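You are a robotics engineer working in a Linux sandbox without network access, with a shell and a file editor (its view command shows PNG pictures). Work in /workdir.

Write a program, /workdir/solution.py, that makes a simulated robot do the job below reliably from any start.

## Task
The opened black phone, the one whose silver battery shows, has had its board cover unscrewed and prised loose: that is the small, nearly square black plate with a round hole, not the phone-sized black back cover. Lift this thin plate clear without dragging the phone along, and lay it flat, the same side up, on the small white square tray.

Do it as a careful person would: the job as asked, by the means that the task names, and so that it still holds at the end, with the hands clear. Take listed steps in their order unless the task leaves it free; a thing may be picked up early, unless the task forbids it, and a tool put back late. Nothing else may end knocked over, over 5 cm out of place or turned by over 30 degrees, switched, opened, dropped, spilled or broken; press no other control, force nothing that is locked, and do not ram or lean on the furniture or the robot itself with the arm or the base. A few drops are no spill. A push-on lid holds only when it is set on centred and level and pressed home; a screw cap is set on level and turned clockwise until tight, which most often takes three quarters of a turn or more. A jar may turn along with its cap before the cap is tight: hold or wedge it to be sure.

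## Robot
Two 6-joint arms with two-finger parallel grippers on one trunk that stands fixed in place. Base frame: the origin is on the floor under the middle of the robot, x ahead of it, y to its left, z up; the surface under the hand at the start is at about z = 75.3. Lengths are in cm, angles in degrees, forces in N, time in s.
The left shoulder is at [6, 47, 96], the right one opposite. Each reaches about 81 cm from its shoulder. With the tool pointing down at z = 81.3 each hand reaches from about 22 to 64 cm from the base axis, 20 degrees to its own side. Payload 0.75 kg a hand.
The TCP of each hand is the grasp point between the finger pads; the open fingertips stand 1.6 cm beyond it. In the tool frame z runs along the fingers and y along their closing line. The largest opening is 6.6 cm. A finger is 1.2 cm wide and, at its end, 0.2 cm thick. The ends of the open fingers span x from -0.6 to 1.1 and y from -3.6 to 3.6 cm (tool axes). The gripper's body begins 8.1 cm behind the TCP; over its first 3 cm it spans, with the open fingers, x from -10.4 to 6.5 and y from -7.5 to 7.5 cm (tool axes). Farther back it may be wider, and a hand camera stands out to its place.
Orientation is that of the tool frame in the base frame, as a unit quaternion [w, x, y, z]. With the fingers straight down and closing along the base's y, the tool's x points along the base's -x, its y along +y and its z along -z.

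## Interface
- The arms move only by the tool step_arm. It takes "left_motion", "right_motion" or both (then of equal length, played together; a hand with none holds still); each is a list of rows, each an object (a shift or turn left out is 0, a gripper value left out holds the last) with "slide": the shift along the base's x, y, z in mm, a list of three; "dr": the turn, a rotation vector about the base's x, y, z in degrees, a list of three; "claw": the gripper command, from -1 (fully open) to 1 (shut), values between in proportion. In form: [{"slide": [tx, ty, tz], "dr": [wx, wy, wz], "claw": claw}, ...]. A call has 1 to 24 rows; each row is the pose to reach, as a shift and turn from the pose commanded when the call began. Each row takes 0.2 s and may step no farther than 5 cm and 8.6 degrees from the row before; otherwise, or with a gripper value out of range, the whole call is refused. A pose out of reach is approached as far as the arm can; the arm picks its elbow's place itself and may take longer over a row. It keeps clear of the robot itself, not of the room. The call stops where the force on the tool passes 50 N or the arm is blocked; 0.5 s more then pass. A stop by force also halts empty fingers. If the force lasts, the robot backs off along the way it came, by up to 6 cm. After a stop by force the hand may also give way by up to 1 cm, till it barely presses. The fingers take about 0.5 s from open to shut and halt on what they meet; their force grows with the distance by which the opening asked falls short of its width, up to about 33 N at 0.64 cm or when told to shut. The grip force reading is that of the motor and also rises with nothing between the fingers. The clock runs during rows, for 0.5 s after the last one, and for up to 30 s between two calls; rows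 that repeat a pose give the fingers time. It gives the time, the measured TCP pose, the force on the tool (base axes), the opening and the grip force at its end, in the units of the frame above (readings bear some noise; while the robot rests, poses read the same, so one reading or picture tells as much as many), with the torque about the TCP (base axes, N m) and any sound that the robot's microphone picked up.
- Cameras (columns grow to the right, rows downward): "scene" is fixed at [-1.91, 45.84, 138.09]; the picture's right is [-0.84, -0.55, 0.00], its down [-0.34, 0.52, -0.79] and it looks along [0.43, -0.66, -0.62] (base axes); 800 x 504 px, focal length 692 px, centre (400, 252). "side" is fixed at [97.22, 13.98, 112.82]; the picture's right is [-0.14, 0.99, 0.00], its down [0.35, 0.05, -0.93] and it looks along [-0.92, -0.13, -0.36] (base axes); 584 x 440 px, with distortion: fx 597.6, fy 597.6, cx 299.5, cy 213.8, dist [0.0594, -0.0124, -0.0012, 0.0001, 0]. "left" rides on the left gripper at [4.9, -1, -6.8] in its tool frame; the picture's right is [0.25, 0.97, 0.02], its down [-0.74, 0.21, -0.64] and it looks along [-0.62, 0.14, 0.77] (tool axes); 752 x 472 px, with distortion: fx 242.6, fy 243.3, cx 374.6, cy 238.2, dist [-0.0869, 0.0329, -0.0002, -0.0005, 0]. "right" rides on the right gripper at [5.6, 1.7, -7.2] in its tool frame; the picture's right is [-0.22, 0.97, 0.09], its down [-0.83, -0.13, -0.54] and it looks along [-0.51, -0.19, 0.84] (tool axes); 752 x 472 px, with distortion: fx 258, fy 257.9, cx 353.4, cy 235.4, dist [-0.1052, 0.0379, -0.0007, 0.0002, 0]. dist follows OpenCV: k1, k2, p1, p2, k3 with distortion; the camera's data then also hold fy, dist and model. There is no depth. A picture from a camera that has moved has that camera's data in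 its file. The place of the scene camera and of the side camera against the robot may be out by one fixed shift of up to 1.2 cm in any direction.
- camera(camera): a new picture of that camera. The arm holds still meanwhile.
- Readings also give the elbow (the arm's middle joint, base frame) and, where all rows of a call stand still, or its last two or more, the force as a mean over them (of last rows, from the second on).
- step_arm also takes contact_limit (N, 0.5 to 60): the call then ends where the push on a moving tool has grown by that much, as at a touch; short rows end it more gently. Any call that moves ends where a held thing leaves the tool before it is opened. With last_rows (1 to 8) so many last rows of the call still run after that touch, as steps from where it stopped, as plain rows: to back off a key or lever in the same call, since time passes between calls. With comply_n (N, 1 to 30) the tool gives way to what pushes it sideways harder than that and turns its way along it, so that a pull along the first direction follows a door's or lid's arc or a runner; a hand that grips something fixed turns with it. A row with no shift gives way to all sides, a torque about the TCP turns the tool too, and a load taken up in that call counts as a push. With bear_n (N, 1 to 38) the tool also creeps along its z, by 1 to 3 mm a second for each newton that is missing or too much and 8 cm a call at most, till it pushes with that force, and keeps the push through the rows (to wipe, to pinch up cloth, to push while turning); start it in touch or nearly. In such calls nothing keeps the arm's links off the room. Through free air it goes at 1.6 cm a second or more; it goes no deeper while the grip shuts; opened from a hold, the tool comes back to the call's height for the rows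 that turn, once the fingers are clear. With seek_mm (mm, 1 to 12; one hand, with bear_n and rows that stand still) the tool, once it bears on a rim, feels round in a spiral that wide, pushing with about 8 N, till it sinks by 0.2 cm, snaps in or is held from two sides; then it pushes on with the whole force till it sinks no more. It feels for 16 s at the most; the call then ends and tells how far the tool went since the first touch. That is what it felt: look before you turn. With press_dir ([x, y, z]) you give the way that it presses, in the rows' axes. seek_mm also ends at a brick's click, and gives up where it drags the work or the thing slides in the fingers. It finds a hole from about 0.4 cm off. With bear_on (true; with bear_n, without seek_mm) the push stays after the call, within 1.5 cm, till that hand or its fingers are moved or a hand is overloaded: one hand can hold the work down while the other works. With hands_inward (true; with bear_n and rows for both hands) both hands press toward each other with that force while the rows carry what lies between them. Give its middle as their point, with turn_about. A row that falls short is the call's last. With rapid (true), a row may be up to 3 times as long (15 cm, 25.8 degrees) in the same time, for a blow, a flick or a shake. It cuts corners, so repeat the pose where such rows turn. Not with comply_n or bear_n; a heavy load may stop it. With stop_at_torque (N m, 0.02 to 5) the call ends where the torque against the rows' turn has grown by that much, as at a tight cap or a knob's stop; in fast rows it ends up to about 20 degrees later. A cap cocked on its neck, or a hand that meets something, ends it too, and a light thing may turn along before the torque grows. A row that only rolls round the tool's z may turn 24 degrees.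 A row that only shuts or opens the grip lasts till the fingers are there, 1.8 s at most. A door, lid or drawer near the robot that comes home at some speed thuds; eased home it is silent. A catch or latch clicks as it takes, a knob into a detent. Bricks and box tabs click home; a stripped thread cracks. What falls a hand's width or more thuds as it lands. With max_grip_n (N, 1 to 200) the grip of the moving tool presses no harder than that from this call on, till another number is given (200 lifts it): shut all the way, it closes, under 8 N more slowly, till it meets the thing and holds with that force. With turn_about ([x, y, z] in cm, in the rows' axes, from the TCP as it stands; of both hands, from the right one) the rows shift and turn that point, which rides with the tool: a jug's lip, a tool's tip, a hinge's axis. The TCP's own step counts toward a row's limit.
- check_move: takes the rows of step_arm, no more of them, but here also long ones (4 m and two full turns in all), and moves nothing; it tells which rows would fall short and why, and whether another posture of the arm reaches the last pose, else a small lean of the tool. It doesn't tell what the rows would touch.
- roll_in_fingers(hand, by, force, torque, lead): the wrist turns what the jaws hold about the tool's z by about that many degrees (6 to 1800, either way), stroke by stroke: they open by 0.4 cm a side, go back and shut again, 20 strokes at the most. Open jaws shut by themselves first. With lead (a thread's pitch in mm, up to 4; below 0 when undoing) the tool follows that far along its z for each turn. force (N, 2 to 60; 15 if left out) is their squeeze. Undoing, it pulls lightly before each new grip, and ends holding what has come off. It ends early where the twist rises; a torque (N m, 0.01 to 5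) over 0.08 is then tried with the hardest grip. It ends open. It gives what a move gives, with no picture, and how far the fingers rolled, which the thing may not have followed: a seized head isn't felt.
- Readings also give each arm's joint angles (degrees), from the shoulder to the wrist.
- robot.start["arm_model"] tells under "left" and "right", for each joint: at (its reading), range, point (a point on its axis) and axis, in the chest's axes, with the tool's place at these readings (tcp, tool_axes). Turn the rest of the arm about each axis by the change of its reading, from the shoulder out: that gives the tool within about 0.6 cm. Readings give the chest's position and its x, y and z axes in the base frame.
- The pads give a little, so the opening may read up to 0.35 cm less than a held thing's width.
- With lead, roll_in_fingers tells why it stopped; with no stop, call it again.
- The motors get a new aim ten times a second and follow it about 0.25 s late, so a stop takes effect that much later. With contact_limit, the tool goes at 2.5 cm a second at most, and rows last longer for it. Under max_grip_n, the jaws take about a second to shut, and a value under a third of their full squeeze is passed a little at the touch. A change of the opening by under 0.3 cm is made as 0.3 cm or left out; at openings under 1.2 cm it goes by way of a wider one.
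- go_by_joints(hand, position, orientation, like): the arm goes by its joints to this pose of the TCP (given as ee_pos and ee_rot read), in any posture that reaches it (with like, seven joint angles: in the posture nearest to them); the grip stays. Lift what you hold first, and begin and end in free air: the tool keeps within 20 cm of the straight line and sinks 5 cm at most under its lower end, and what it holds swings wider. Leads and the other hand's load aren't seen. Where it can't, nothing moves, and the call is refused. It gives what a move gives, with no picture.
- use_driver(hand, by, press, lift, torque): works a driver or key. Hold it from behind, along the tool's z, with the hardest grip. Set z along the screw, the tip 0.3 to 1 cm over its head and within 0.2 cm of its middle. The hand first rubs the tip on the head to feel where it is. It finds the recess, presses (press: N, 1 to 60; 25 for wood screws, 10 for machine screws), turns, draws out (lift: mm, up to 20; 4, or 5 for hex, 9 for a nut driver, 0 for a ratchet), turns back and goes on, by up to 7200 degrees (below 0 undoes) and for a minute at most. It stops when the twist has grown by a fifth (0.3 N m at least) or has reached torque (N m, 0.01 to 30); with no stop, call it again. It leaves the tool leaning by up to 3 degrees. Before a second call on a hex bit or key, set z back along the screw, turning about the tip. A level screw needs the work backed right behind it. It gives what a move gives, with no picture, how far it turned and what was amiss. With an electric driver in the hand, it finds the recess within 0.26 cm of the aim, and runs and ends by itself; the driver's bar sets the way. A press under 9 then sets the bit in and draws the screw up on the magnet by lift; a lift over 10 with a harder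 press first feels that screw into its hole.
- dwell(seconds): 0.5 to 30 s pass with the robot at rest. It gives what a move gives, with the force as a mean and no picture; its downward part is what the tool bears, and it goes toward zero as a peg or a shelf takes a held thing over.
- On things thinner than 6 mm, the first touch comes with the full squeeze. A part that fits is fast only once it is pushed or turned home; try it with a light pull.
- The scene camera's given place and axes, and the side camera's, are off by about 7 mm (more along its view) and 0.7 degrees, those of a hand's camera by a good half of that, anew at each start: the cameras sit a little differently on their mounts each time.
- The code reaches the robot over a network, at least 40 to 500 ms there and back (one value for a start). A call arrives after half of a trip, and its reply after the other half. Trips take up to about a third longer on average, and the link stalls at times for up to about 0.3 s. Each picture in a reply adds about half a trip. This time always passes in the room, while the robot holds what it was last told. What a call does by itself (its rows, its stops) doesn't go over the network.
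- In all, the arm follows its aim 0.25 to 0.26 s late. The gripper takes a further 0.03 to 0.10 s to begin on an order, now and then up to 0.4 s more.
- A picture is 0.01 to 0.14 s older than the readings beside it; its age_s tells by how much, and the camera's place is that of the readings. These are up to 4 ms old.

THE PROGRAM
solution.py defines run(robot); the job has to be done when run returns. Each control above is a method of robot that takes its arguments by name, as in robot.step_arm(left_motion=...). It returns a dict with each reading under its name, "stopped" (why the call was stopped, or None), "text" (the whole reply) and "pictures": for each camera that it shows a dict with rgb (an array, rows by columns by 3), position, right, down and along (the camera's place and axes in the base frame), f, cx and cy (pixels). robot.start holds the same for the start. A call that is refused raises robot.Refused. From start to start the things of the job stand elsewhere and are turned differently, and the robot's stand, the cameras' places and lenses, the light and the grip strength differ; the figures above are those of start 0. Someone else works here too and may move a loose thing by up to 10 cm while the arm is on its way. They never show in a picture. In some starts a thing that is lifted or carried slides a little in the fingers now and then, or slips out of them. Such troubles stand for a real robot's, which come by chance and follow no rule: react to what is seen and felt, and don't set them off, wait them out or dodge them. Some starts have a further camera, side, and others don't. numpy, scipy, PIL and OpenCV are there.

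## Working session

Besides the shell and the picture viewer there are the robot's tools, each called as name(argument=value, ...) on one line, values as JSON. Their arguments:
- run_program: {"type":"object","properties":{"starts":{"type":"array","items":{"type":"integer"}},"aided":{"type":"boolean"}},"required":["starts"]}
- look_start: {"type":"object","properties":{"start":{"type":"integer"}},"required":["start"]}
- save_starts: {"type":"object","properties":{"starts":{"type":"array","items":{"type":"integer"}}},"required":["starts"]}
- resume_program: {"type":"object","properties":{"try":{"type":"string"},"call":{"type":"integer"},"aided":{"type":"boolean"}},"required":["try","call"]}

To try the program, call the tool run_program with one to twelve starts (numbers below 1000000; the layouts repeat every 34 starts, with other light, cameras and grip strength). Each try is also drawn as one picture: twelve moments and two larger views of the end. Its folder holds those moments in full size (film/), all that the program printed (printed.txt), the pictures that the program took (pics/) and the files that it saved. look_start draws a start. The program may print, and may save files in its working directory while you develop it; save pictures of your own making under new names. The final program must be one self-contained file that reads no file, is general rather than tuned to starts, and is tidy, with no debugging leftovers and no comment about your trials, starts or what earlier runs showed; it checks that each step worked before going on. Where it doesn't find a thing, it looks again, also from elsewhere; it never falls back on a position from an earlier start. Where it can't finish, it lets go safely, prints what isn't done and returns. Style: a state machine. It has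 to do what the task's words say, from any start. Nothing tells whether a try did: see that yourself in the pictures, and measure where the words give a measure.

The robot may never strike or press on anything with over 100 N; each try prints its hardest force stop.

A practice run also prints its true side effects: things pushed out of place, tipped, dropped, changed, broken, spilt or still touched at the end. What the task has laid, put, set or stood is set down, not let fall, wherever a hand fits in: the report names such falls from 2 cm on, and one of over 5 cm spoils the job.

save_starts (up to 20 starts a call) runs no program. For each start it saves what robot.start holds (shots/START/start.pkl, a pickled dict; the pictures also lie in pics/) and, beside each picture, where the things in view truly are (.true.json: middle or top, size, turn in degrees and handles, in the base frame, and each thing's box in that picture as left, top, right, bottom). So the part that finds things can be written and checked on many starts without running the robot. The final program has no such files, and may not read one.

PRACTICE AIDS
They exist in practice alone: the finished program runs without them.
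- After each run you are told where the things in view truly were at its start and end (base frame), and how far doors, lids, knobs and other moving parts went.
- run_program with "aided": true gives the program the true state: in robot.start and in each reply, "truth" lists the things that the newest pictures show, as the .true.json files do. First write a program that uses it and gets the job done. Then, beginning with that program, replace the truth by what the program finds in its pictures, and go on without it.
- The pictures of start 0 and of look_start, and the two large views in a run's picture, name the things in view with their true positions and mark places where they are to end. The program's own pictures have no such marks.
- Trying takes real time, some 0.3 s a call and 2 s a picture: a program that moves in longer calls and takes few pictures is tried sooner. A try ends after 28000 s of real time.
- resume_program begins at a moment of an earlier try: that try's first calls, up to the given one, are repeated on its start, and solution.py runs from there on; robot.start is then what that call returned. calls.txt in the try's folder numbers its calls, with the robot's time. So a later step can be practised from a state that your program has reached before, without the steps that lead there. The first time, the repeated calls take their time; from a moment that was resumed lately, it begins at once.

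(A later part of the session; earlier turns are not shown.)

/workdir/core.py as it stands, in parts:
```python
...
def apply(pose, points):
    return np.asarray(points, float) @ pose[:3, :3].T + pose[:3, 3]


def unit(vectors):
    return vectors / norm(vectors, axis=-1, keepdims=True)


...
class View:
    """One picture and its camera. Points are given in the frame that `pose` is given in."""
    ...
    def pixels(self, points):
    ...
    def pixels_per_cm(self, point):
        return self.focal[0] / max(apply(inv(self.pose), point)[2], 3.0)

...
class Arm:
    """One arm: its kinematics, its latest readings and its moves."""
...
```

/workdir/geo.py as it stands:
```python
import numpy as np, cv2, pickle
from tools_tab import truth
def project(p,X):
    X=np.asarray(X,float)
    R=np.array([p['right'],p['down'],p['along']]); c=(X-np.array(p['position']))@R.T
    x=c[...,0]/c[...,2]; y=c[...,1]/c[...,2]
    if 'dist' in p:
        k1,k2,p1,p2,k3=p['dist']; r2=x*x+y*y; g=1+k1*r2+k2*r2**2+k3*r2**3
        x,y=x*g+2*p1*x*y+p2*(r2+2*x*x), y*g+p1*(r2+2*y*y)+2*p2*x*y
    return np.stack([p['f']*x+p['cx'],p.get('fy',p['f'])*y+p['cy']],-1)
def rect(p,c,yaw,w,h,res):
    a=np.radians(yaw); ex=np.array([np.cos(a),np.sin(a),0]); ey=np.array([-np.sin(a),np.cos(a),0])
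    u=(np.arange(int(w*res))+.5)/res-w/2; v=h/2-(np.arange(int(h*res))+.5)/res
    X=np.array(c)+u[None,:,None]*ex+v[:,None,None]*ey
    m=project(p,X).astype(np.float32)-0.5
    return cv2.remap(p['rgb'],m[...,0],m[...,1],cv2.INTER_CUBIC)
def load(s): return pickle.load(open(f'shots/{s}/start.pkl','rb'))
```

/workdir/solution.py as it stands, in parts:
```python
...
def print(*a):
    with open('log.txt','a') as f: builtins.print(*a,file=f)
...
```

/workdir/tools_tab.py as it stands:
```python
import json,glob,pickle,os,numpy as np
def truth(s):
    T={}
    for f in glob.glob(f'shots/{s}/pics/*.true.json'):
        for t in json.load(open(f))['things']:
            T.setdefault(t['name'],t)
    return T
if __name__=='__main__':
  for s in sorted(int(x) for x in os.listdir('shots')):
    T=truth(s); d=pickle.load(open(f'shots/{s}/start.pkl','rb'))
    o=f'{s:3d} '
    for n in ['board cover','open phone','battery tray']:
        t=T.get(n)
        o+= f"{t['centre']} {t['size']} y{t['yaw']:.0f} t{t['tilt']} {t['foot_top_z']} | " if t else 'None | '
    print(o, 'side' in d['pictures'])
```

```bash
cd /workdir && cat runs/008_start8/log.txt
```

```text
24 0 30 [ 77.04  24.63 125.5  -55.63  36.23 -55.25] {'stopped': None, 'text': "right hand would fall short: row 1 (row 1: the arm would meet the robot's body; short by 2.4 cm and 17.0 degrees; no clear posture reaches the last pose from here; it does with the tool turned by [0.0, 15.0, 0.0] degrees about the base axes)", 'right hand would fall short': "row 1 (row 1: the arm would meet the robot's body; short by 2.4 cm and 17.0 degrees; no clear posture reaches the last pose from here; it does with the tool turned by [0.0, 15.0, 0.0] degrees about the base axes)", 'truth': [{'name': 'board cover', 'centre': [36.5, 11.9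, 74.8], 'size': [6.7, 5.3, 0.2], 'yaw': 95.0, 'tilt': 1, 'foot_top_z': [74.7, 75.0]}, {'name': 'battery tray', 'centre': [30.6, -10.7, 74.2], 'size': [7.8, 8.9, 0.3], 'yaw': -68.0, 'tilt': 0, 'foot_top_z': [74.0, 74.3]}, {'name': 'bottle cap', 'centre': [42.8, 60.8, 87.7], 'size': [3.4, 3.4, 1.3], 'yaw': 52.0, 'tilt': 0, 'foot_top_z': [87.0, 88.3]}, {'name': 'distilled water bottle', 'centre': [42.8, 60.8, 81.0], 'size': [7.4, 7.4, 14.0], 'yaw': 52.0, 'tilt': 0, 'foot_top_z': [74.0, 88.0]}, {'name': 'phone', 'centre': [61.9, -22.9, 78.1], 'size': [7.3, 15.0, 1.0], 'yaw': 140.0, 'tilt': 90, 'foot_top_z': [74.4, 81.7]}, {'name': 'phone', 'centre': [62.6, -23.6, 78.2], 'size': [7.5, 15.7, 1.0], 'yaw': 139.0, 'tilt': 90, 'foot_top_z': [74.4, 81.9]}, {'name': 'phone', 'centre': [63.5, -23.9, 78.1], 'size': [7.4, 15.5, 0.9], 'yaw': 136.0, 'tilt': 90, 'foot_top_z': [74.4, 81.8]}, {'name': 'phone', 'centre': [64.2, -24.6, 78.2], 'size': [7.5, 15.8, 1.0], 'yaw': 111.0, 'tilt': 90, 'foot_top_z': [74.4, 81.9]}, {'name': 'phone frame', 'centre': [65.1, -25.0, 78.2], 'size': [7.5, 15.4, 1.0], 'yaw': 106.0, 'tilt': 90, 'foot_top_z': [74.4, 81.9]}, {'name': 'phone', 'centre': [67.4, -25.3, 77.6], 'size': [6.4, 13.5, 0.7], 'yaw': 136.0, 'tilt': 90, 'foot_top_z': [74.4, 80.8]}, {'name': 'phone', 'centre': [67.7, -26.1, 78.2], 'size': [7.6, 15.2, 0.7], 'yaw': 131.0, 'tilt': 90, 'foot_top_z': [74.4, 82.0]}, {'name': 'wrist strap', 'centre': [63.6, -7.2, 75.0], 'corners': [[56.7, -8.7, 75.5], [71.0, -7.9, 74.9], [70.8, -5.9, 74.8], [56.6, -6.7, 75.6]], 'top_z': 76.6, 'own_corners': [[71.0, -7.9, 74.9], [70.8, -5.9, 74.8], [70.8, -5.9, 74.7], [71.0, -7.9, 74.7]], 'lies_open': 0.54}, {'name': 'phone screen', 'centre': [68.2, -26.3, 78.1], 'size': [7.3, 14.9, 0.3], 'yaw': 134.0, 'tilt': 90, 'foot_top_z':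 [74.4, 81.7]}, {'name': 'phone', 'centre': [68.6, -27.0, 78.1], 'size': [7.3, 15.7, 1.0], 'yaw': 135.0, 'tilt': 90, 'foot_top_z': [74.4, 81.7]}, {'name': 'batteries drawer', 'centre': [33.8, 81.3, 86.3], 'handles': [[34.3, 75.2, 86.5]], 'moves': 'slides', 'axis': [0.08, -1.0, 0.0], 'now': 0.0, 'shut_open': [0.0, 9.0]}, {'name': 'wrist strap', 'centre': [64.5, -4.9, 74.8], 'corners': [[58.1, -5.0, 75.5], [71.0, -7.2, 74.3], [71.4, -5.0, 74.4], [58.3, -2.8, 75.6]], 'top_z': 76.8, 'own_corners': [[71.0, -7.2, 74.4], [71.4, -5.0, 74.4], [71.4, -5.0, 74.3], [71.0, -7.2, 74.3]], 'lies_open': 0.61}], 'pictures': {}}
24 45 30 [ 66.81  18.66 138.99  61.52 -12.21 138.07] {'stopped': None, 'text': 'right hand would fall short: row 1 (row 1: joint 6 at its end (1 is at the shoulder); short by 4.3 cm and 22.0 degrees; no clear posture reaches the last pose from here; it does with the tool turned by [-2.0, 28.0, 10.0] degrees about the base axes)', 'right hand would fall short': 'row 1 (row 1: joint 6 at its end (1 is at the shoulder); short by 4.3 cm and 22.0 degrees; no clear posture reaches the last pose from here; it does with the tool turned by [-2.0, 28.0, 10.0] degrees about the base axes)', 'truth': [{'name': 'board cover', 'centre': [36.5, 11.9, 74.8], 'size': [6.7, 5.3, 0.2], 'yaw': 95.0, 'tilt': 1, 'foot_top_z': [74.7, 75.0]}, {'name': 'battery tray', 'centre': [30.6, -10.7, 74.2], 'size': [7.8, 8.9, 0.3], 'yaw': -68.0, 'tilt': 0, 'foot_top_z': [74.0, 74.3]}, {'name': 'bottle cap', 'centre': [42.8, 60.8, 87.7], 'size': [3.4, 3.4, 1.3], 'yaw': 52.0, 'tilt': 0, 'foot_top_z': [87.0, 88.3]}, {'name': 'distilled water bottle', 'centre': [42.8, 60.8, 81.0], 'size': [7.4, 7.4, 14.0], 'yaw': 52.0, 'tilt': 0, 'foot_top_z': [74.0, 88.0]}, {'name': 'phone', 'centre': [61.9, -22.9, 78.1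], 'size': [7.3, 15.0, 1.0], 'yaw': 140.0, 'tilt': 90, 'foot_top_z': [74.4, 81.7]}, {'name': 'phone', 'centre': [62.6, -23.6, 78.2], 'size': [7.5, 15.7, 1.0], 'yaw': 139.0, 'tilt': 90, 'foot_top_z': [74.4, 81.9]}, {'name': 'phone', 'centre': [63.5, -23.9, 78.1], 'size': [7.4, 15.5, 0.9], 'yaw': 136.0, 'tilt': 90, 'foot_top_z': [74.4, 81.8]}, {'name': 'phone', 'centre': [64.2, -24.6, 78.2], 'size': [7.5, 15.8, 1.0], 'yaw': 111.0, 'tilt': 90, 'foot_top_z': [74.4, 81.9]}, {'name': 'phone frame', 'centre': [65.1, -25.0, 78.2], 'size': [7.5, 15.4, 1.0], 'yaw': 106.0, 'tilt': 90, 'foot_top_z': [74.4, 81.9]}, {'name': 'phone', 'centre': [67.4, -25.3, 77.6], 'size': [6.4, 13.5, 0.7], 'yaw': 136.0, 'tilt': 90, 'foot_top_z': [74.4, 80.8]}, {'name': 'phone', 'centre': [67.7, -26.1, 78.2], 'size': [7.6, 15.2, 0.7], 'yaw': 131.0, 'tilt': 90, 'foot_top_z': [74.4, 82.0]}, {'name': 'wrist strap', 'centre': [63.6, -7.2, 75.0], 'corners': [[56.7, -8.7, 75.5], [71.0, -7.9, 74.9], [70.8, -5.9, 74.8], [56.6, -6.7, 75.6]], 'top_z': 76.6, 'own_corners': [[71.0, -7.9, 74.9], [70.8, -5.9, 74.8], [70.8, -5.9, 74.7], [71.0, -7.9, 74.7]], 'lies_open': 0.54}, {'name': 'phone screen', 'centre': [68.2, -26.3, 78.1], 'size': [7.3, 14.9, 0.3], 'yaw': 134.0, 'tilt': 90, 'foot_top_z': [74.4, 81.7]}, {'name': 'phone', 'centre': [68.6, -27.0, 78.1], 'size': [7.3, 15.7, 1.0], 'yaw': 135.0, 'tilt': 90, 'foot_top_z': [74.4, 81.7]}, {'name': 'batteries drawer', 'centre': [33.8, 81.3, 86.3], 'handles': [[34.3, 75.2, 86.5]], 'moves': 'slides', 'axis': [0.08, -1.0, 0.0], 'now': 0.0, 'shut_open': [0.0, 9.0]}, {'name': 'wrist strap', 'centre': [64.5, -4.9, 74.8], 'corners': [[58.1, -5.0, 75.5], [71.0, -7.2, 74.3], [71.4, -5.0, 74.4], [58.3, -2.8, 75.6]], 'top_z': 76.8, 'own_corners': [[71.0, -7.2, 74.4], [71.4, -5.0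, 74.4], [71.4, -5.0, 74.3], [71.0, -7.2, 74.3]], 'lies_open': 0.61}], 'pictures': {}}
24 90 30 [ 49.89  19.86 136.2   89.74  18.82  54.11] {'stopped': None, 'text': 'every row is in reach', 'every row is in reach': '', 'truth': [{'name': 'board cover', 'centre': [36.5, 11.9, 74.8], 'size': [6.7, 5.3, 0.2], 'yaw': 95.0, 'tilt': 1, 'foot_top_z': [74.7, 75.0]}, {'name': 'battery tray', 'centre': [30.6, -10.7, 74.2], 'size': [7.8, 8.9, 0.3], 'yaw': -68.0, 'tilt': 0, 'foot_top_z': [74.0, 74.3]}, {'name': 'bottle cap', 'centre': [42.8, 60.8, 87.7], 'size': [3.4, 3.4, 1.3], 'yaw': 52.0, 'tilt': 0, 'foot_top_z': [87.0, 88.3]}, {'name': 'distilled water bottle', 'centre': [42.8, 60.8, 81.0], 'size': [7.4, 7.4, 14.0], 'yaw': 52.0, 'tilt': 0, 'foot_top_z': [74.0, 88.0]}, {'name': 'phone', 'centre': [61.9, -22.9, 78.1], 'size': [7.3, 15.0, 1.0], 'yaw': 140.0, 'tilt': 90, 'foot_top_z': [74.4, 81.7]}, {'name': 'phone', 'centre': [62.6, -23.6, 78.2], 'size': [7.5, 15.7, 1.0], 'yaw': 139.0, 'tilt': 90, 'foot_top_z': [74.4, 81.9]}, {'name': 'phone', 'centre': [63.5, -23.9, 78.1], 'size': [7.4, 15.5, 0.9], 'yaw': 136.0, 'tilt': 90, 'foot_top_z': [74.4, 81.8]}, {'name': 'phone', 'centre': [64.2, -24.6, 78.2], 'size': [7.5, 15.8, 1.0], 'yaw': 111.0, 'tilt': 90, 'foot_top_z': [74.4, 81.9]}, {'name': 'phone frame', 'centre': [65.1, -25.0, 78.2], 'size': [7.5, 15.4, 1.0], 'yaw': 106.0, 'tilt': 90, 'foot_top_z': [74.4, 81.9]}, {'name': 'phone', 'centre': [67.4, -25.3, 77.6], 'size': [6.4, 13.5, 0.7], 'yaw': 136.0, 'tilt': 90, 'foot_top_z': [74.4, 80.8]}, {'name': 'phone', 'centre': [67.7, -26.1, 78.2], 'size': [7.6, 15.2, 0.7], 'yaw': 131.0, 'tilt': 90, 'foot_top_z': [74.4, 82.0]}, {'name': 'wrist strap', 'centre': [63.6, -7.2, 75.0], 'corners': [[56.7, -8.7, 75.5], [71.0, -7.9, 74.9], [70.8,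 -5.9, 74.8], [56.6, -6.7, 75.6]], 'top_z': 76.6, 'own_corners': [[71.0, -7.9, 74.9], [70.8, -5.9, 74.8], [70.8, -5.9, 74.7], [71.0, -7.9, 74.7]], 'lies_open': 0.54}, {'name': 'phone screen', 'centre': [68.2, -26.3, 78.1], 'size': [7.3, 14.9, 0.3], 'yaw': 134.0, 'tilt': 90, 'foot_top_z': [74.4, 81.7]}, {'name': 'phone', 'centre': [68.6, -27.0, 78.1], 'size': [7.3, 15.7, 1.0], 'yaw': 135.0, 'tilt': 90, 'foot_top_z': [74.4, 81.7]}, {'name': 'batteries drawer', 'centre': [33.8, 81.3, 86.3], 'handles': [[34.3, 75.2, 86.5]], 'moves': 'slides', 'axis': [0.08, -1.0, 0.0], 'now': 0.0, 'shut_open': [0.0, 9.0]}, {'name': 'wrist strap', 'centre': [64.5, -4.9, 74.8], 'corners': [[58.1, -5.0, 75.5], [71.0, -7.2, 74.3], [71.4, -5.0, 74.4], [58.3, -2.8, 75.6]], 'top_z': 76.8, 'own_corners': [[71.0, -7.2, 74.4], [71.4, -5.0, 74.4], [71.4, -5.0, 74.3], [71.0, -7.2, 74.3]], 'lies_open': 0.61}], 'pictures': {}}
24 90 0 [ 60.37  24.04 117.22   0.04  38.71 150.27] {'stopped': None, 'text': 'every row is in reach', 'every row is in reach': '', 'truth': [{'name': 'board cover', 'centre': [36.5, 11.9, 74.8], 'size': [6.7, 5.3, 0.2], 'yaw': 95.0, 'tilt': 1, 'foot_top_z': [74.7, 75.0]}, {'name': 'battery tray', 'centre': [30.6, -10.7, 74.2], 'size': [7.8, 8.9, 0.3], 'yaw': -68.0, 'tilt': 0, 'foot_top_z': [74.0, 74.3]}, {'name': 'bottle cap', 'centre': [42.8, 60.8, 87.7], 'size': [3.4, 3.4, 1.3], 'yaw': 52.0, 'tilt': 0, 'foot_top_z': [87.0, 88.3]}, {'name': 'distilled water bottle', 'centre': [42.8, 60.8, 81.0], 'size': [7.4, 7.4, 14.0], 'yaw': 52.0, 'tilt': 0, 'foot_top_z': [74.0, 88.0]}, {'name': 'phone', 'centre': [61.9, -22.9, 78.1], 'size': [7.3, 15.0, 1.0], 'yaw': 140.0, 'tilt': 90, 'foot_top_z': [74.4, 81.7]}, {'name': 'phone', 'centre': [62.6, -23.6, 78.2], 'size': [7.5, 15.7, 1.0], 'yaw':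 139.0, 'tilt': 90, 'foot_top_z': [74.4, 81.9]}, {'name': 'phone', 'centre': [63.5, -23.9, 78.1], 'size': [7.4, 15.5, 0.9], 'yaw': 136.0, 'tilt': 90, 'foot_top_z': [74.4, 81.8]}, {'name': 'phone', 'centre': [64.2, -24.6, 78.2], 'size': [7.5, 15.8, 1.0], 'yaw': 111.0, 'tilt': 90, 'foot_top_z': [74.4, 81.9]}, {'name': 'phone frame', 'centre': [65.1, -25.0, 78.2], 'size': [7.5, 15.4, 1.0], 'yaw': 106.0, 'tilt': 90, 'foot_top_z': [74.4, 81.9]}, {'name': 'phone', 'centre': [67.4, -25.3, 77.6], 'size': [6.4, 13.5, 0.7], 'yaw': 136.0, 'tilt': 90, 'foot_top_z': [74.4, 80.8]}, {'name': 'phone', 'centre': [67.7, -26.1, 78.2], 'size': [7.6, 15.2, 0.7], 'yaw': 131.0, 'tilt': 90, 'foot_top_z': [74.4, 82.0]}, {'name': 'wrist strap', 'centre': [63.6, -7.2, 75.0], 'corners': [[56.7, -8.7, 75.5], [71.0, -7.9, 74.9], [70.8, -5.9, 74.8], [56.6, -6.7, 75.6]], 'top_z': 76.6, 'own_corners': [[71.0, -7.9, 74.9], [70.8, -5.9, 74.8], [70.8, -5.9, 74.7], [71.0, -7.9, 74.7]], 'lies_open': 0.54}, {'name': 'phone screen', 'centre': [68.2, -26.3, 78.1], 'size': [7.3, 14.9, 0.3], 'yaw': 134.0, 'tilt': 90, 'foot_top_z': [74.4, 81.7]}, {'name': 'phone', 'centre': [68.6, -27.0, 78.1], 'size': [7.3, 15.7, 1.0], 'yaw': 135.0, 'tilt': 90, 'foot_top_z': [74.4, 81.7]}, {'name': 'batteries drawer', 'centre': [33.8, 81.3, 86.3], 'handles': [[34.3, 75.2, 86.5]], 'moves': 'slides', 'axis': [0.08, -1.0, 0.0], 'now': 0.0, 'shut_open': [0.0, 9.0]}, {'name': 'wrist strap', 'centre': [64.5, -4.9, 74.8], 'corners': [[58.1, -5.0, 75.5], [71.0, -7.2, 74.3], [71.4, -5.0, 74.4], [58.3, -2.8, 75.6]], 'top_z': 76.8, 'own_corners': [[71.0, -7.2, 74.4], [71.4, -5.0, 74.4], [71.4, -5.0, 74.3], [71.0, -7.2, 74.3]], 'lies_open': 0.61}], 'pictures': {}}
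24 0 0 [  61.14   24.2   116.91   -0.06   38.87 -118.88] {'stopped': None, 'text': 'right hand would fall short: row 1 (row 1: joint 6 at its end (1 is at the shoulder); short by 8.5 cm and 58.0 degrees; another posture of the arm reaches the last pose)', 'right hand would fall short': 'row 1 (row 1: joint 6 at its end (1 is at the shoulder); short by 8.5 cm and 58.0 degrees; another posture of the arm reaches the last pose)', 'truth': [{'name': 'board cover', 'centre': [36.5, 11.9, 74.8], 'size': [6.7, 5.3, 0.2], 'yaw': 95.0, 'tilt': 1, 'foot_top_z': [74.7, 75.0]}, {'name': 'battery tray', 'centre': [30.6, -10.7, 74.2], 'size': [7.8, 8.9, 0.3], 'yaw': -68.0, 'tilt': 0, 'foot_top_z': [74.0, 74.3]}, {'name': 'bottle cap', 'centre': [42.8, 60.8, 87.7], 'size': [3.4, 3.4, 1.3], 'yaw': 52.0, 'tilt': 0, 'foot_top_z': [87.0, 88.3]}, {'name': 'distilled water bottle', 'centre': [42.8, 60.8, 81.0], 'size': [7.4, 7.4, 14.0], 'yaw': 52.0, 'tilt': 0, 'foot_top_z': [74.0, 88.0]}, {'name': 'phone', 'centre': [61.9, -22.9, 78.1], 'size': [7.3, 15.0, 1.0], 'yaw': 140.0, 'tilt': 90, 'foot_top_z': [74.4, 81.7]}, {'name': 'phone', 'centre': [62.6, -23.6, 78.2], 'size': [7.5, 15.7, 1.0], 'yaw': 139.0, 'tilt': 90, 'foot_top_z': [74.4, 81.9]}, {'name': 'phone', 'centre': [63.5, -23.9, 78.1], 'size': [7.4, 15.5, 0.9], 'yaw': 136.0, 'tilt': 90, 'foot_top_z': [74.4, 81.8]}, {'name': 'phone', 'centre': [64.2, -24.6, 78.2], 'size': [7.5, 15.8, 1.0], 'yaw': 111.0, 'tilt': 90, 'foot_top_z': [74.4, 81.9]}, {'name': 'phone frame', 'centre': [65.1, -25.0, 78.2], 'size': [7.5, 15.4, 1.0], 'yaw': 106.0, 'tilt': 90, 'foot_top_z': [74.4, 81.9]}, {'name': 'phone', 'centre': [67.4, -25.3, 77.6], 'size': [6.4, 13.5, 0.7], 'yaw': 136.0, 'tilt': 90, 'foot_top_z': [74.4, 80.8]}, {'name': 'phone', 'centre': [67.7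, -26.1, 78.2], 'size': [7.6, 15.2, 0.7], 'yaw': 131.0, 'tilt': 90, 'foot_top_z': [74.4, 82.0]}, {'name': 'wrist strap', 'centre': [63.6, -7.2, 75.0], 'corners': [[56.7, -8.7, 75.5], [71.0, -7.9, 74.9], [70.8, -5.9, 74.8], [56.6, -6.7, 75.6]], 'top_z': 76.6, 'own_corners': [[71.0, -7.9, 74.9], [70.8, -5.9, 74.8], [70.8, -5.9, 74.7], [71.0, -7.9, 74.7]], 'lies_open': 0.54}, {'name': 'phone screen', 'centre': [68.2, -26.3, 78.1], 'size': [7.3, 14.9, 0.3], 'yaw': 134.0, 'tilt': 90, 'foot_top_z': [74.4, 81.7]}, {'name': 'phone', 'centre': [68.6, -27.0, 78.1], 'size': [7.3, 15.7, 1.0], 'yaw': 135.0, 'tilt': 90, 'foot_top_z': [74.4, 81.7]}, {'name': 'batteries drawer', 'centre': [33.8, 81.3, 86.3], 'handles': [[34.3, 75.2, 86.5]], 'moves': 'slides', 'axis': [0.08, -1.0, 0.0], 'now': 0.0, 'shut_open': [0.0, 9.0]}, {'name': 'wrist strap', 'centre': [64.5, -4.9, 74.8], 'corners': [[58.1, -5.0, 75.5], [71.0, -7.2, 74.3], [71.4, -5.0, 74.4], [58.3, -2.8, 75.6]], 'top_z': 76.8, 'own_corners': [[71.0, -7.2, 74.4], [71.4, -5.0, 74.4], [71.4, -5.0, 74.3], [71.0, -7.2, 74.3]], 'lies_open': 0.61}], 'pictures': {}}
28 0 0 [  55.95   26.78  111.89   -0.07   41.3  -124.05] {'stopped': None, 'text': 'right hand would fall short: row 1 (row 1: joint 6 at its end (1 is at the shoulder); short by 7.5 cm and 56.0 degrees; another posture of the arm reaches the last pose)', 'right hand would fall short': 'row 1 (row 1: joint 6 at its end (1 is at the shoulder); short by 7.5 cm and 56.0 degrees; another posture of the arm reaches the last pose)', 'truth': [{'name': 'board cover', 'centre': [36.5, 11.9, 74.8], 'size': [6.7, 5.3, 0.2], 'yaw': 95.0, 'tilt': 1, 'foot_top_z': [74.7, 75.0]}, {'name': 'battery tray', 'centre': [30.6, -10.7, 74.2], 'size': [7.8, 8.9, 0.3], 'yaw': -68.0, 'tilt': 0, 'foot_top_z':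 [74.0, 74.3]}, {'name': 'bottle cap', 'centre': [42.8, 60.8, 87.7], 'size': [3.4, 3.4, 1.3], 'yaw': 52.0, 'tilt': 0, 'foot_top_z': [87.0, 88.3]}, {'name': 'distilled water bottle', 'centre': [42.8, 60.8, 81.0], 'size': [7.4, 7.4, 14.0], 'yaw': 52.0, 'tilt': 0, 'foot_top_z': [74.0, 88.0]}, {'name': 'phone', 'centre': [61.9, -22.9, 78.1], 'size': [7.3, 15.0, 1.0], 'yaw': 140.0, 'tilt': 90, 'foot_top_z': [74.4, 81.7]}, {'name': 'phone', 'centre': [62.6, -23.6, 78.2], 'size': [7.5, 15.7, 1.0], 'yaw': 139.0, 'tilt': 90, 'foot_top_z': [74.4, 81.9]}, {'name': 'phone', 'centre': [63.5, -23.9, 78.1], 'size': [7.4, 15.5, 0.9], 'yaw': 136.0, 'tilt': 90, 'foot_top_z': [74.4, 81.8]}, {'name': 'phone', 'centre': [64.2, -24.6, 78.2], 'size': [7.5, 15.8, 1.0], 'yaw': 111.0, 'tilt': 90, 'foot_top_z': [74.4, 81.9]}, {'name': 'phone frame', 'centre': [65.1, -25.0, 78.2], 'size': [7.5, 15.4, 1.0], 'yaw': 106.0, 'tilt': 90, 'foot_top_z': [74.4, 81.9]}, {'name': 'phone', 'centre': [67.4, -25.3, 77.6], 'size': [6.4, 13.5, 0.7], 'yaw': 136.0, 'tilt': 90, 'foot_top_z': [74.4, 80.8]}, {'name': 'phone', 'centre': [67.7, -26.1, 78.2], 'size': [7.6, 15.2, 0.7], 'yaw': 131.0, 'tilt': 90, 'foot_top_z': [74.4, 82.0]}, {'name': 'wrist strap', 'centre': [63.6, -7.2, 75.0], 'corners': [[56.7, -8.7, 75.5], [71.0, -7.9, 74.9], [70.8, -5.9, 74.8], [56.6, -6.7, 75.6]], 'top_z': 76.6, 'own_corners': [[71.0, -7.9, 74.9], [70.8, -5.9, 74.8], [70.8, -5.9, 74.7], [71.0, -7.9, 74.7]], 'lies_open': 0.54}, {'name': 'phone screen', 'centre': [68.2, -26.3, 78.1], 'size': [7.3, 14.9, 0.3], 'yaw': 134.0, 'tilt': 90, 'foot_top_z': [74.4, 81.7]}, {'name': 'phone', 'centre': [68.6, -27.0, 78.1], 'size': [7.3, 15.7, 1.0], 'yaw': 135.0, 'tilt': 90, 'foot_top_z': [74.4, 81.7]}, {'name': 'batteries drawer', 'centre': [33.8, 81.3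, 86.3], 'handles': [[34.3, 75.2, 86.5]], 'moves': 'slides', 'axis': [0.08, -1.0, 0.0], 'now': 0.0, 'shut_open': [0.0, 9.0]}, {'name': 'wrist strap', 'centre': [64.5, -4.9, 74.8], 'corners': [[58.1, -5.0, 75.5], [71.0, -7.2, 74.3], [71.4, -5.0, 74.4], [58.3, -2.8, 75.6]], 'top_z': 76.8, 'own_corners': [[71.0, -7.2, 74.4], [71.4, -5.0, 74.4], [71.4, -5.0, 74.3], [71.0, -7.2, 74.3]], 'lies_open': 0.61}], 'pictures': {}}
< truncated 980 characters >name': 'distilled water bottle', 'centre': [42.8, 60.8, 81.0], 'size': [7.4, 7.4, 14.0], 'yaw': 52.0, 'tilt': 0, 'foot_top_z': [74.0, 88.0]}, {'name': 'phone', 'centre': [61.9, -22.9, 78.1], 'size': [7.3, 15.0, 1.0], 'yaw': 140.0, 'tilt': 90, 'foot_top_z': [74.4, 81.7]}, {'name': 'phone', 'centre': [62.6, -23.6, 78.2], 'size': [7.5, 15.7, 1.0], 'yaw': 139.0, 'tilt': 90, 'foot_top_z': [74.4, 81.9]}, {'name': 'phone', 'centre': [63.5, -23.9, 78.1], 'size': [7.4, 15.5, 0.9], 'yaw': 136.0, 'tilt': 90, 'foot_top_z': [74.4, 81.8]}, {'name': 'phone', 'centre': [64.2, -24.6, 78.2], 'size': [7.5, 15.8, 1.0], 'yaw': 111.0, 'tilt': 90, 'foot_top_z': [74.4, 81.9]}, {'name': 'phone frame', 'centre': [65.1, -25.0, 78.2], 'size': [7.5, 15.4, 1.0], 'yaw': 106.0, 'tilt': 90, 'foot_top_z': [74.4, 81.9]}, {'name': 'phone', 'centre': [67.4, -25.3, 77.6], 'size': [6.4, 13.5, 0.7], 'yaw': 136.0, 'tilt': 90, 'foot_top_z': [74.4, 80.8]}, {'name': 'phone', 'centre': [67.7, -26.1, 78.2], 'size': [7.6, 15.2, 0.7], 'yaw': 131.0, 'tilt': 90, 'foot_top_z': [74.4, 82.0]}, {'name': 'wrist strap', 'centre': [63.6, -7.2, 75.0], 'corners': [[56.7, -8.7, 75.5], [71.0, -7.9, 74.9], [70.8, -5.9, 74.8], [56.6, -6.7, 75.6]], 'top_z': 76.6, 'own_corners': [[71.0, -7.9, 74.9], [70.8, -5.9, 74.8], [70.8, -5.9, 74.7], [71.0, -7.9, 74.7]], 'lies_open': 0.54}, {'name': 'phone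 screen', 'centre': [68.2, -26.3, 78.1], 'size': [7.3, 14.9, 0.3], 'yaw': 134.0, 'tilt': 90, 'foot_top_z': [74.4, 81.7]}, {'name': 'phone', 'centre': [68.6, -27.0, 78.1], 'size': [7.3, 15.7, 1.0], 'yaw': 135.0, 'tilt': 90, 'foot_top_z': [74.4, 81.7]}, {'name': 'batteries drawer', 'centre': [33.8, 81.3, 86.3], 'handles': [[34.3, 75.2, 86.5]], 'moves': 'slides', 'axis': [0.08, -1.0, 0.0], 'now': 0.0, 'shut_open': [0.0, 9.0]}, {'name': 'wrist strap', 'centre': [64.5, -4.9, 74.8], 'corners': [[58.1, -5.0, 75.5], [71.0, -7.2, 74.3], [71.4, -5.0, 74.4], [58.3, -2.8, 75.6]], 'top_z': 76.8, 'own_corners': [[71.0, -7.2, 74.4], [71.4, -5.0, 74.4], [71.4, -5.0, 74.3], [71.0, -7.2, 74.3]], 'lies_open': 0.61}], 'pictures': {}}
35 0 30 [ 60.17  28.97 116.1  -56.13  31.53 -71.82] {'stopped': None, 'text': 'every row is in reach', 'every row is in reach': '', 'truth': [{'name': 'board cover', 'centre': [36.5, 11.9, 74.8], 'size': [6.7, 5.3, 0.2], 'yaw': 95.0, 'tilt': 1, 'foot_top_z': [74.7, 75.0]}, {'name': 'battery tray', 'centre': [30.6, -10.7, 74.2], 'size': [7.8, 8.9, 0.3], 'yaw': -68.0, 'tilt': 0, 'foot_top_z': [74.0, 74.3]}, {'name': 'bottle cap', 'centre': [42.8, 60.8, 87.7], 'size': [3.4, 3.4, 1.3], 'yaw': 52.0, 'tilt': 0, 'foot_top_z': [87.0, 88.3]}, {'name': 'distilled water bottle', 'centre': [42.8, 60.8, 81.0], 'size': [7.4, 7.4, 14.0], 'yaw': 52.0, 'tilt': 0, 'foot_top_z': [74.0, 88.0]}, {'name': 'phone', 'centre': [61.9, -22.9, 78.1], 'size': [7.3, 15.0, 1.0], 'yaw': 140.0, 'tilt': 90, 'foot_top_z': [74.4, 81.7]}, {'name': 'phone', 'centre': [62.6, -23.6, 78.2], 'size': [7.5, 15.7, 1.0], 'yaw': 139.0, 'tilt': 90, 'foot_top_z': [74.4, 81.9]}, {'name': 'phone', 'centre': [63.5, -23.9, 78.1], 'size': [7.4, 15.5, 0.9], 'yaw': 136.0, 'tilt': 90, 'foot_top_z': [74.4, 81.8]}, {'name':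 'phone', 'centre': [64.2, -24.6, 78.2], 'size': [7.5, 15.8, 1.0], 'yaw': 111.0, 'tilt': 90, 'foot_top_z': [74.4, 81.9]}, {'name': 'phone frame', 'centre': [65.1, -25.0, 78.2], 'size': [7.5, 15.4, 1.0], 'yaw': 106.0, 'tilt': 90, 'foot_top_z': [74.4, 81.9]}, {'name': 'phone', 'centre': [67.4, -25.3, 77.6], 'size': [6.4, 13.5, 0.7], 'yaw': 136.0, 'tilt': 90, 'foot_top_z': [74.4, 80.8]}, {'name': 'phone', 'centre': [67.7, -26.1, 78.2], 'size': [7.6, 15.2, 0.7], 'yaw': 131.0, 'tilt': 90, 'foot_top_z': [74.4, 82.0]}, {'name': 'wrist strap', 'centre': [63.6, -7.2, 75.0], 'corners': [[56.7, -8.7, 75.5], [71.0, -7.9, 74.9], [70.8, -5.9, 74.8], [56.6, -6.7, 75.6]], 'top_z': 76.6, 'own_corners': [[71.0, -7.9, 74.9], [70.8, -5.9, 74.8], [70.8, -5.9, 74.7], [71.0, -7.9, 74.7]], 'lies_open': 0.54}, {'name': 'phone screen', 'centre': [68.2, -26.3, 78.1], 'size': [7.3, 14.9, 0.3], 'yaw': 134.0, 'tilt': 90, 'foot_top_z': [74.4, 81.7]}, {'name': 'phone', 'centre': [68.6, -27.0, 78.1], 'size': [7.3, 15.7, 1.0], 'yaw': 135.0, 'tilt': 90, 'foot_top_z': [74.4, 81.7]}, {'name': 'batteries drawer', 'centre': [33.8, 81.3, 86.3], 'handles': [[34.3, 75.2, 86.5]], 'moves': 'slides', 'axis': [0.08, -1.0, 0.0], 'now': 0.0, 'shut_open': [0.0, 9.0]}, {'name': 'wrist strap', 'centre': [64.5, -4.9, 74.8], 'corners': [[58.1, -5.0, 75.5], [71.0, -7.2, 74.3], [71.4, -5.0, 74.4], [58.3, -2.8, 75.6]], 'top_z': 76.8, 'own_corners': [[71.0, -7.2, 74.4], [71.4, -5.0, 74.4], [71.4, -5.0, 74.3], [71.0, -7.2, 74.3]], 'lies_open': 0.61}], 'pictures': {}}
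35 170 30 [37.41 45.7  80.97 22.33 75.81 37.47] {'stopped': None, 'text': 'every row is in reach', 'every row is in reach': '', 'truth': [{'name': 'board cover', 'centre': [36.5, 11.9, 74.8], 'size': [6.7, 5.3, 0.2], 'yaw': 95.0, 'tilt': 1, 'foot_top_z': [74.7, 75.0]}, {'name': 'battery tray', 'centre': [30.6, -10.7, 74.2], 'size': [7.8, 8.9, 0.3], 'yaw': -68.0, 'tilt': 0, 'foot_top_z': [74.0, 74.3]}, {'name': 'bottle cap', 'centre': [42.8, 60.8, 87.7], 'size': [3.4, 3.4, 1.3], 'yaw': 52.0, 'tilt': 0, 'foot_top_z': [87.0, 88.3]}, {'name': 'distilled water bottle', 'centre': [42.8, 60.8, 81.0], 'size': [7.4, 7.4, 14.0], 'yaw': 52.0, 'tilt': 0, 'foot_top_z': [74.0, 88.0]}, {'name': 'phone', 'centre': [61.9, -22.9, 78.1], 'size': [7.3, 15.0, 1.0], 'yaw': 140.0, 'tilt': 90, 'foot_top_z': [74.4, 81.7]}, {'name': 'phone', 'centre': [62.6, -23.6, 78.2], 'size': [7.5, 15.7, 1.0], 'yaw': 139.0, 'tilt': 90, 'foot_top_z': [74.4, 81.9]}, {'name': 'phone', 'centre': [63.5, -23.9, 78.1], 'size': [7.4, 15.5, 0.9], 'yaw': 136.0, 'tilt': 90, 'foot_top_z': [74.4, 81.8]}, {'name': 'phone', 'centre': [64.2, -24.6, 78.2], 'size': [7.5, 15.8, 1.0], 'yaw': 111.0, 'tilt': 90, 'foot_top_z': [74.4, 81.9]}, {'name': 'phone frame', 'centre': [65.1, -25.0, 78.2], 'size': [7.5, 15.4, 1.0], 'yaw': 106.0, 'tilt': 90, 'foot_top_z': [74.4, 81.9]}, {'name': 'phone', 'centre': [67.4, -25.3, 77.6], 'size': [6.4, 13.5, 0.7], 'yaw': 136.0, 'tilt': 90, 'foot_top_z': [74.4, 80.8]}, {'name': 'phone', 'centre': [67.7, -26.1, 78.2], 'size': [7.6, 15.2, 0.7], 'yaw': 131.0, 'tilt': 90, 'foot_top_z': [74.4, 82.0]}, {'name': 'wrist strap', 'centre': [63.6, -7.2, 75.0], 'corners': [[56.7, -8.7, 75.5], [71.0, -7.9, 74.9], [70.8, -5.9, 74.8], [56.6, -6.7, 75.6]], 'top_z': 76.6, 'own_corners': [[71.0, -7.9, 74.9], [70.8,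 -5.9, 74.8], [70.8, -5.9, 74.7], [71.0, -7.9, 74.7]], 'lies_open': 0.54}, {'name': 'phone screen', 'centre': [68.2, -26.3, 78.1], 'size': [7.3, 14.9, 0.3], 'yaw': 134.0, 'tilt': 90, 'foot_top_z': [74.4, 81.7]}, {'name': 'phone', 'centre': [68.6, -27.0, 78.1], 'size': [7.3, 15.7, 1.0], 'yaw': 135.0, 'tilt': 90, 'foot_top_z': [74.4, 81.7]}, {'name': 'batteries drawer', 'centre': [33.8, 81.3, 86.3], 'handles': [[34.3, 75.2, 86.5]], 'moves': 'slides', 'axis': [0.08, -1.0, 0.0], 'now': 0.0, 'shut_open': [0.0, 9.0]}, {'name': 'wrist strap', 'centre': [64.5, -4.9, 74.8], 'corners': [[58.1, -5.0, 75.5], [71.0, -7.2, 74.3], [71.4, -5.0, 74.4], [58.3, -2.8, 75.6]], 'top_z': 76.8, 'own_corners': [[71.0, -7.2, 74.4], [71.4, -5.0, 74.4], [71.4, -5.0, 74.3], [71.0, -7.2, 74.3]], 'lies_open': 0.61}], 'pictures': {}}
35 -90 30 [ 55.8   48.89  74.41 -16.49  82.58 -28.35] {'stopped': None, 'text': 'every row is in reach', 'every row is in reach': '', 'truth': [{'name': 'board cover', 'centre': [36.5, 11.9, 74.8], 'size': [6.7, 5.3, 0.2], 'yaw': 95.0, 'tilt': 1, 'foot_top_z': [74.7, 75.0]}, {'name': 'battery tray', 'centre': [30.6, -10.7, 74.2], 'size': [7.8, 8.9, 0.3], 'yaw': -68.0, 'tilt': 0, 'foot_top_z': [74.0, 74.3]}, {'name': 'bottle cap', 'centre': [42.8, 60.8, 87.7], 'size': [3.4, 3.4, 1.3], 'yaw': 52.0, 'tilt': 0, 'foot_top_z': [87.0, 88.3]}, {'name': 'distilled water bottle', 'centre': [42.8, 60.8, 81.0], 'size': [7.4, 7.4, 14.0], 'yaw': 52.0, 'tilt': 0, 'foot_top_z': [74.0, 88.0]}, {'name': 'phone', 'centre': [61.9, -22.9, 78.1], 'size': [7.3, 15.0, 1.0], 'yaw': 140.0, 'tilt': 90, 'foot_top_z': [74.4, 81.7]}, {'name': 'phone', 'centre': [62.6, -23.6, 78.2], 'size': [7.5, 15.7, 1.0], 'yaw': 139.0, 'tilt': 90, 'foot_top_z': [74.4, 81.9]}, {'name': 'phone', 'centre': [63.5, -23.9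, 78.1], 'size': [7.4, 15.5, 0.9], 'yaw': 136.0, 'tilt': 90, 'foot_top_z': [74.4, 81.8]}, {'name': 'phone', 'centre': [64.2, -24.6, 78.2], 'size': [7.5, 15.8, 1.0], 'yaw': 111.0, 'tilt': 90, 'foot_top_z': [74.4, 81.9]}, {'name': 'phone frame', 'centre': [65.1, -25.0, 78.2], 'size': [7.5, 15.4, 1.0], 'yaw': 106.0, 'tilt': 90, 'foot_top_z': [74.4, 81.9]}, {'name': 'phone', 'centre': [67.4, -25.3, 77.6], 'size': [6.4, 13.5, 0.7], 'yaw': 136.0, 'tilt': 90, 'foot_top_z': [74.4, 80.8]}, {'name': 'phone', 'centre': [67.7, -26.1, 78.2], 'size': [7.6, 15.2, 0.7], 'yaw': 131.0, 'tilt': 90, 'foot_top_z': [74.4, 82.0]}, {'name': 'wrist strap', 'centre': [63.6, -7.2, 75.0], 'corners': [[56.7, -8.7, 75.5], [71.0, -7.9, 74.9], [70.8, -5.9, 74.8], [56.6, -6.7, 75.6]], 'top_z': 76.6, 'own_corners': [[71.0, -7.9, 74.9], [70.8, -5.9, 74.8], [70.8, -5.9, 74.7], [71.0, -7.9, 74.7]], 'lies_open': 0.54}, {'name': 'phone screen', 'centre': [68.2, -26.3, 78.1], 'size': [7.3, 14.9, 0.3], 'yaw': 134.0, 'tilt': 90, 'foot_top_z': [74.4, 81.7]}, {'name': 'phone', 'centre': [68.6, -27.0, 78.1], 'size': [7.3, 15.7, 1.0], 'yaw': 135.0, 'tilt': 90, 'foot_top_z': [74.4, 81.7]}, {'name': 'batteries drawer', 'centre': [33.8, 81.3, 86.3], 'handles': [[34.3, 75.2, 86.5]], 'moves': 'slides', 'axis': [0.08, -1.0, 0.0], 'now': 0.0, 'shut_open': [0.0, 9.0]}, {'name': 'wrist strap', 'centre': [64.5, -4.9, 74.8], 'corners': [[58.1, -5.0, 75.5], [71.0, -7.2, 74.3], [71.4, -5.0, 74.4], [58.3, -2.8, 75.6]], 'top_z': 76.8, 'own_corners': [[71.0, -7.2, 74.4], [71.4, -5.0, 74.4], [71.4, -5.0, 74.3], [71.0, -7.2, 74.3]], 'lies_open': 0.61}], 'pictures': {}}
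65 0 0 None {'stopped': None, 'text': 'right hand would fall short: row 1 (row 1: joint 2 at its end (1 is at the shoulder); short by 9.5 cm and 48.0 degrees; no clear posture reaches the last pose from here)', 'right hand would fall short': 'row 1 (row 1: joint 2 at its end (1 is at the shoulder); short by 9.5 cm and 48.0 degrees; no clear posture reaches the last pose from here)', 'truth': [{'name': 'board cover', 'centre': [36.5, 11.9, 74.8], 'size': [6.7, 5.3, 0.2], 'yaw': 95.0, 'tilt': 1, 'foot_top_z': [74.7, 75.0]}, {'name': 'battery tray', 'centre': [30.6, -10.7, 74.2], 'size': [7.8, 8.9, 0.3], 'yaw': -68.0, 'tilt': 0, 'foot_top_z': [74.0, 74.3]}, {'name': 'bottle cap', 'centre': [42.8, 60.8, 87.7], 'size': [3.4, 3.4, 1.3], 'yaw': 52.0, 'tilt': 0, 'foot_top_z': [87.0, 88.3]}, {'name': 'distilled water bottle', 'centre': [42.8, 60.8, 81.0], 'size': [7.4, 7.4, 14.0], 'yaw': 52.0, 'tilt': 0, 'foot_top_z': [74.0, 88.0]}, {'name': 'phone', 'centre': [61.9, -22.9, 78.1], 'size': [7.3, 15.0, 1.0], 'yaw': 140.0, 'tilt': 90, 'foot_top_z': [74.4, 81.7]}, {'name': 'phone', 'centre': [62.6, -23.6, 78.2], 'size': [7.5, 15.7, 1.0], 'yaw': 139.0, 'tilt': 90, 'foot_top_z': [74.4, 81.9]}, {'name': 'phone', 'centre': [63.5, -23.9, 78.1], 'size': [7.4, 15.5, 0.9], 'yaw': 136.0, 'tilt': 90, 'foot_top_z': [74.4, 81.8]}, {'name': 'phone', 'centre': [64.2, -24.6, 78.2], 'size': [7.5, 15.8, 1.0], 'yaw': 111.0, 'tilt': 90, 'foot_top_z': [74.4, 81.9]}, {'name': 'phone frame', 'centre': [65.1, -25.0, 78.2], 'size': [7.5, 15.4, 1.0], 'yaw': 106.0, 'tilt': 90, 'foot_top_z': [74.4, 81.9]}, {'name': 'phone', 'centre': [67.4, -25.3, 77.6], 'size': [6.4, 13.5, 0.7], 'yaw': 136.0, 'tilt': 90, 'foot_top_z': [74.4, 80.8]}, {'name': 'phone', 'centre': [67.7, -26.1, 78.2], 'size': [7.6, 15.2, 0.7], 'yaw':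 131.0, 'tilt': 90, 'foot_top_z': [74.4, 82.0]}, {'name': 'wrist strap', 'centre': [63.6, -7.2, 75.0], 'corners': [[56.7, -8.7, 75.5], [71.0, -7.9, 74.9], [70.8, -5.9, 74.8], [56.6, -6.7, 75.6]], 'top_z': 76.6, 'own_corners': [[71.0, -7.9, 74.9], [70.8, -5.9, 74.8], [70.8, -5.9, 74.7], [71.0, -7.9, 74.7]], 'lies_open': 0.54}, {'name': 'phone screen', 'centre': [68.2, -26.3, 78.1], 'size': [7.3, 14.9, 0.3], 'yaw': 134.0, 'tilt': 90, 'foot_top_z': [74.4, 81.7]}, {'name': 'phone', 'centre': [68.6, -27.0, 78.1], 'size': [7.3, 15.7, 1.0], 'yaw': 135.0, 'tilt': 90, 'foot_top_z': [74.4, 81.7]}, {'name': 'batteries drawer', 'centre': [33.8, 81.3, 86.3], 'handles': [[34.3, 75.2, 86.5]], 'moves': 'slides', 'axis': [0.08, -1.0, 0.0], 'now': 0.0, 'shut_open': [0.0, 9.0]}, {'name': 'wrist strap', 'centre': [64.5, -4.9, 74.8], 'corners': [[58.1, -5.0, 75.5], [71.0, -7.2, 74.3], [71.4, -5.0, 74.4], [58.3, -2.8, 75.6]], 'top_z': 76.8, 'own_corners': [[71.0, -7.2, 74.4], [71.4, -5.0, 74.4], [71.4, -5.0, 74.3], [71.0, -7.2, 74.3]], 'lies_open': 0.61}], 'pictures': {}}
```

```bash
cd /workdir && cat > t3.py <<'E'
from geo import *
from core import *
c=[]
for s in range(40):
    S=load(s)
    class R: start=S
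    for h in ('right',):
        a=Arm(R,h)
        for cam in ('scene','side'):
            if cam not in S['pictures']: continue
            v=View(S['pictures'][cam]);pts=apply(a.pose,list(itertools.product((-11,9),(-7.5,7.5),(1.6,-16))));px=v.pixels(pts)
            if (px>0).all() and (px<v.grey.shape[::-1]).all():
                d=unit(apply(inv(a.pose),v.pose[:3,3]));c.append((d,s,cam,a,v,S))
pick=[max(c,key=lambda t:t[0]@np.array(w)) for w in ((0,1,.3),(0,-1,.3),(0,0,-1),(-1,0,.5))]
ims=[]
for d,s,cam,a,v,S in pick:
    print(s,cam,d.round(2))
    ctr=v.pixels(apply(a.pose,(0,0,-7)));k=14/v.pixels_per_cm(a.pose[:3,3])
    M=np.array([[k,0,200-k*ctr[0]],[0,k,200-k*ctr[1]]]);im=cv2.warpAffine(S['pictures'][cam]['rgb'],M,(400,400),flags=cv2.INTER_CUBIC);im=(255*(im/255)**.55).astype(np.uint8)
    for z,col in ((-8.1,(255,0,0)),(-11.1,(0,255,0))):
        p=v.pixels(apply(a.pose,[(-10.4,-7.5,z),(6.5,-7.5,z),(6.5,7.5,z),(-10.4,7.5,z)]))@M[:,:2].T+M[:,2];cv2.polylines(im,[p.astype(np.int32)],True,col)
    ims.append(im)
cv2.imwrite('v/r.png',np.hstack(ims)[...,::-1])
E
python3 t3.py
```

```text
28 side [ 0.15  0.98 -0.09]
18 side [-0.32 -0.94 -0.14]
1 scene [-0.68 -0.14 -0.72]
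11 side [-0.85  0.52 -0.05]
```

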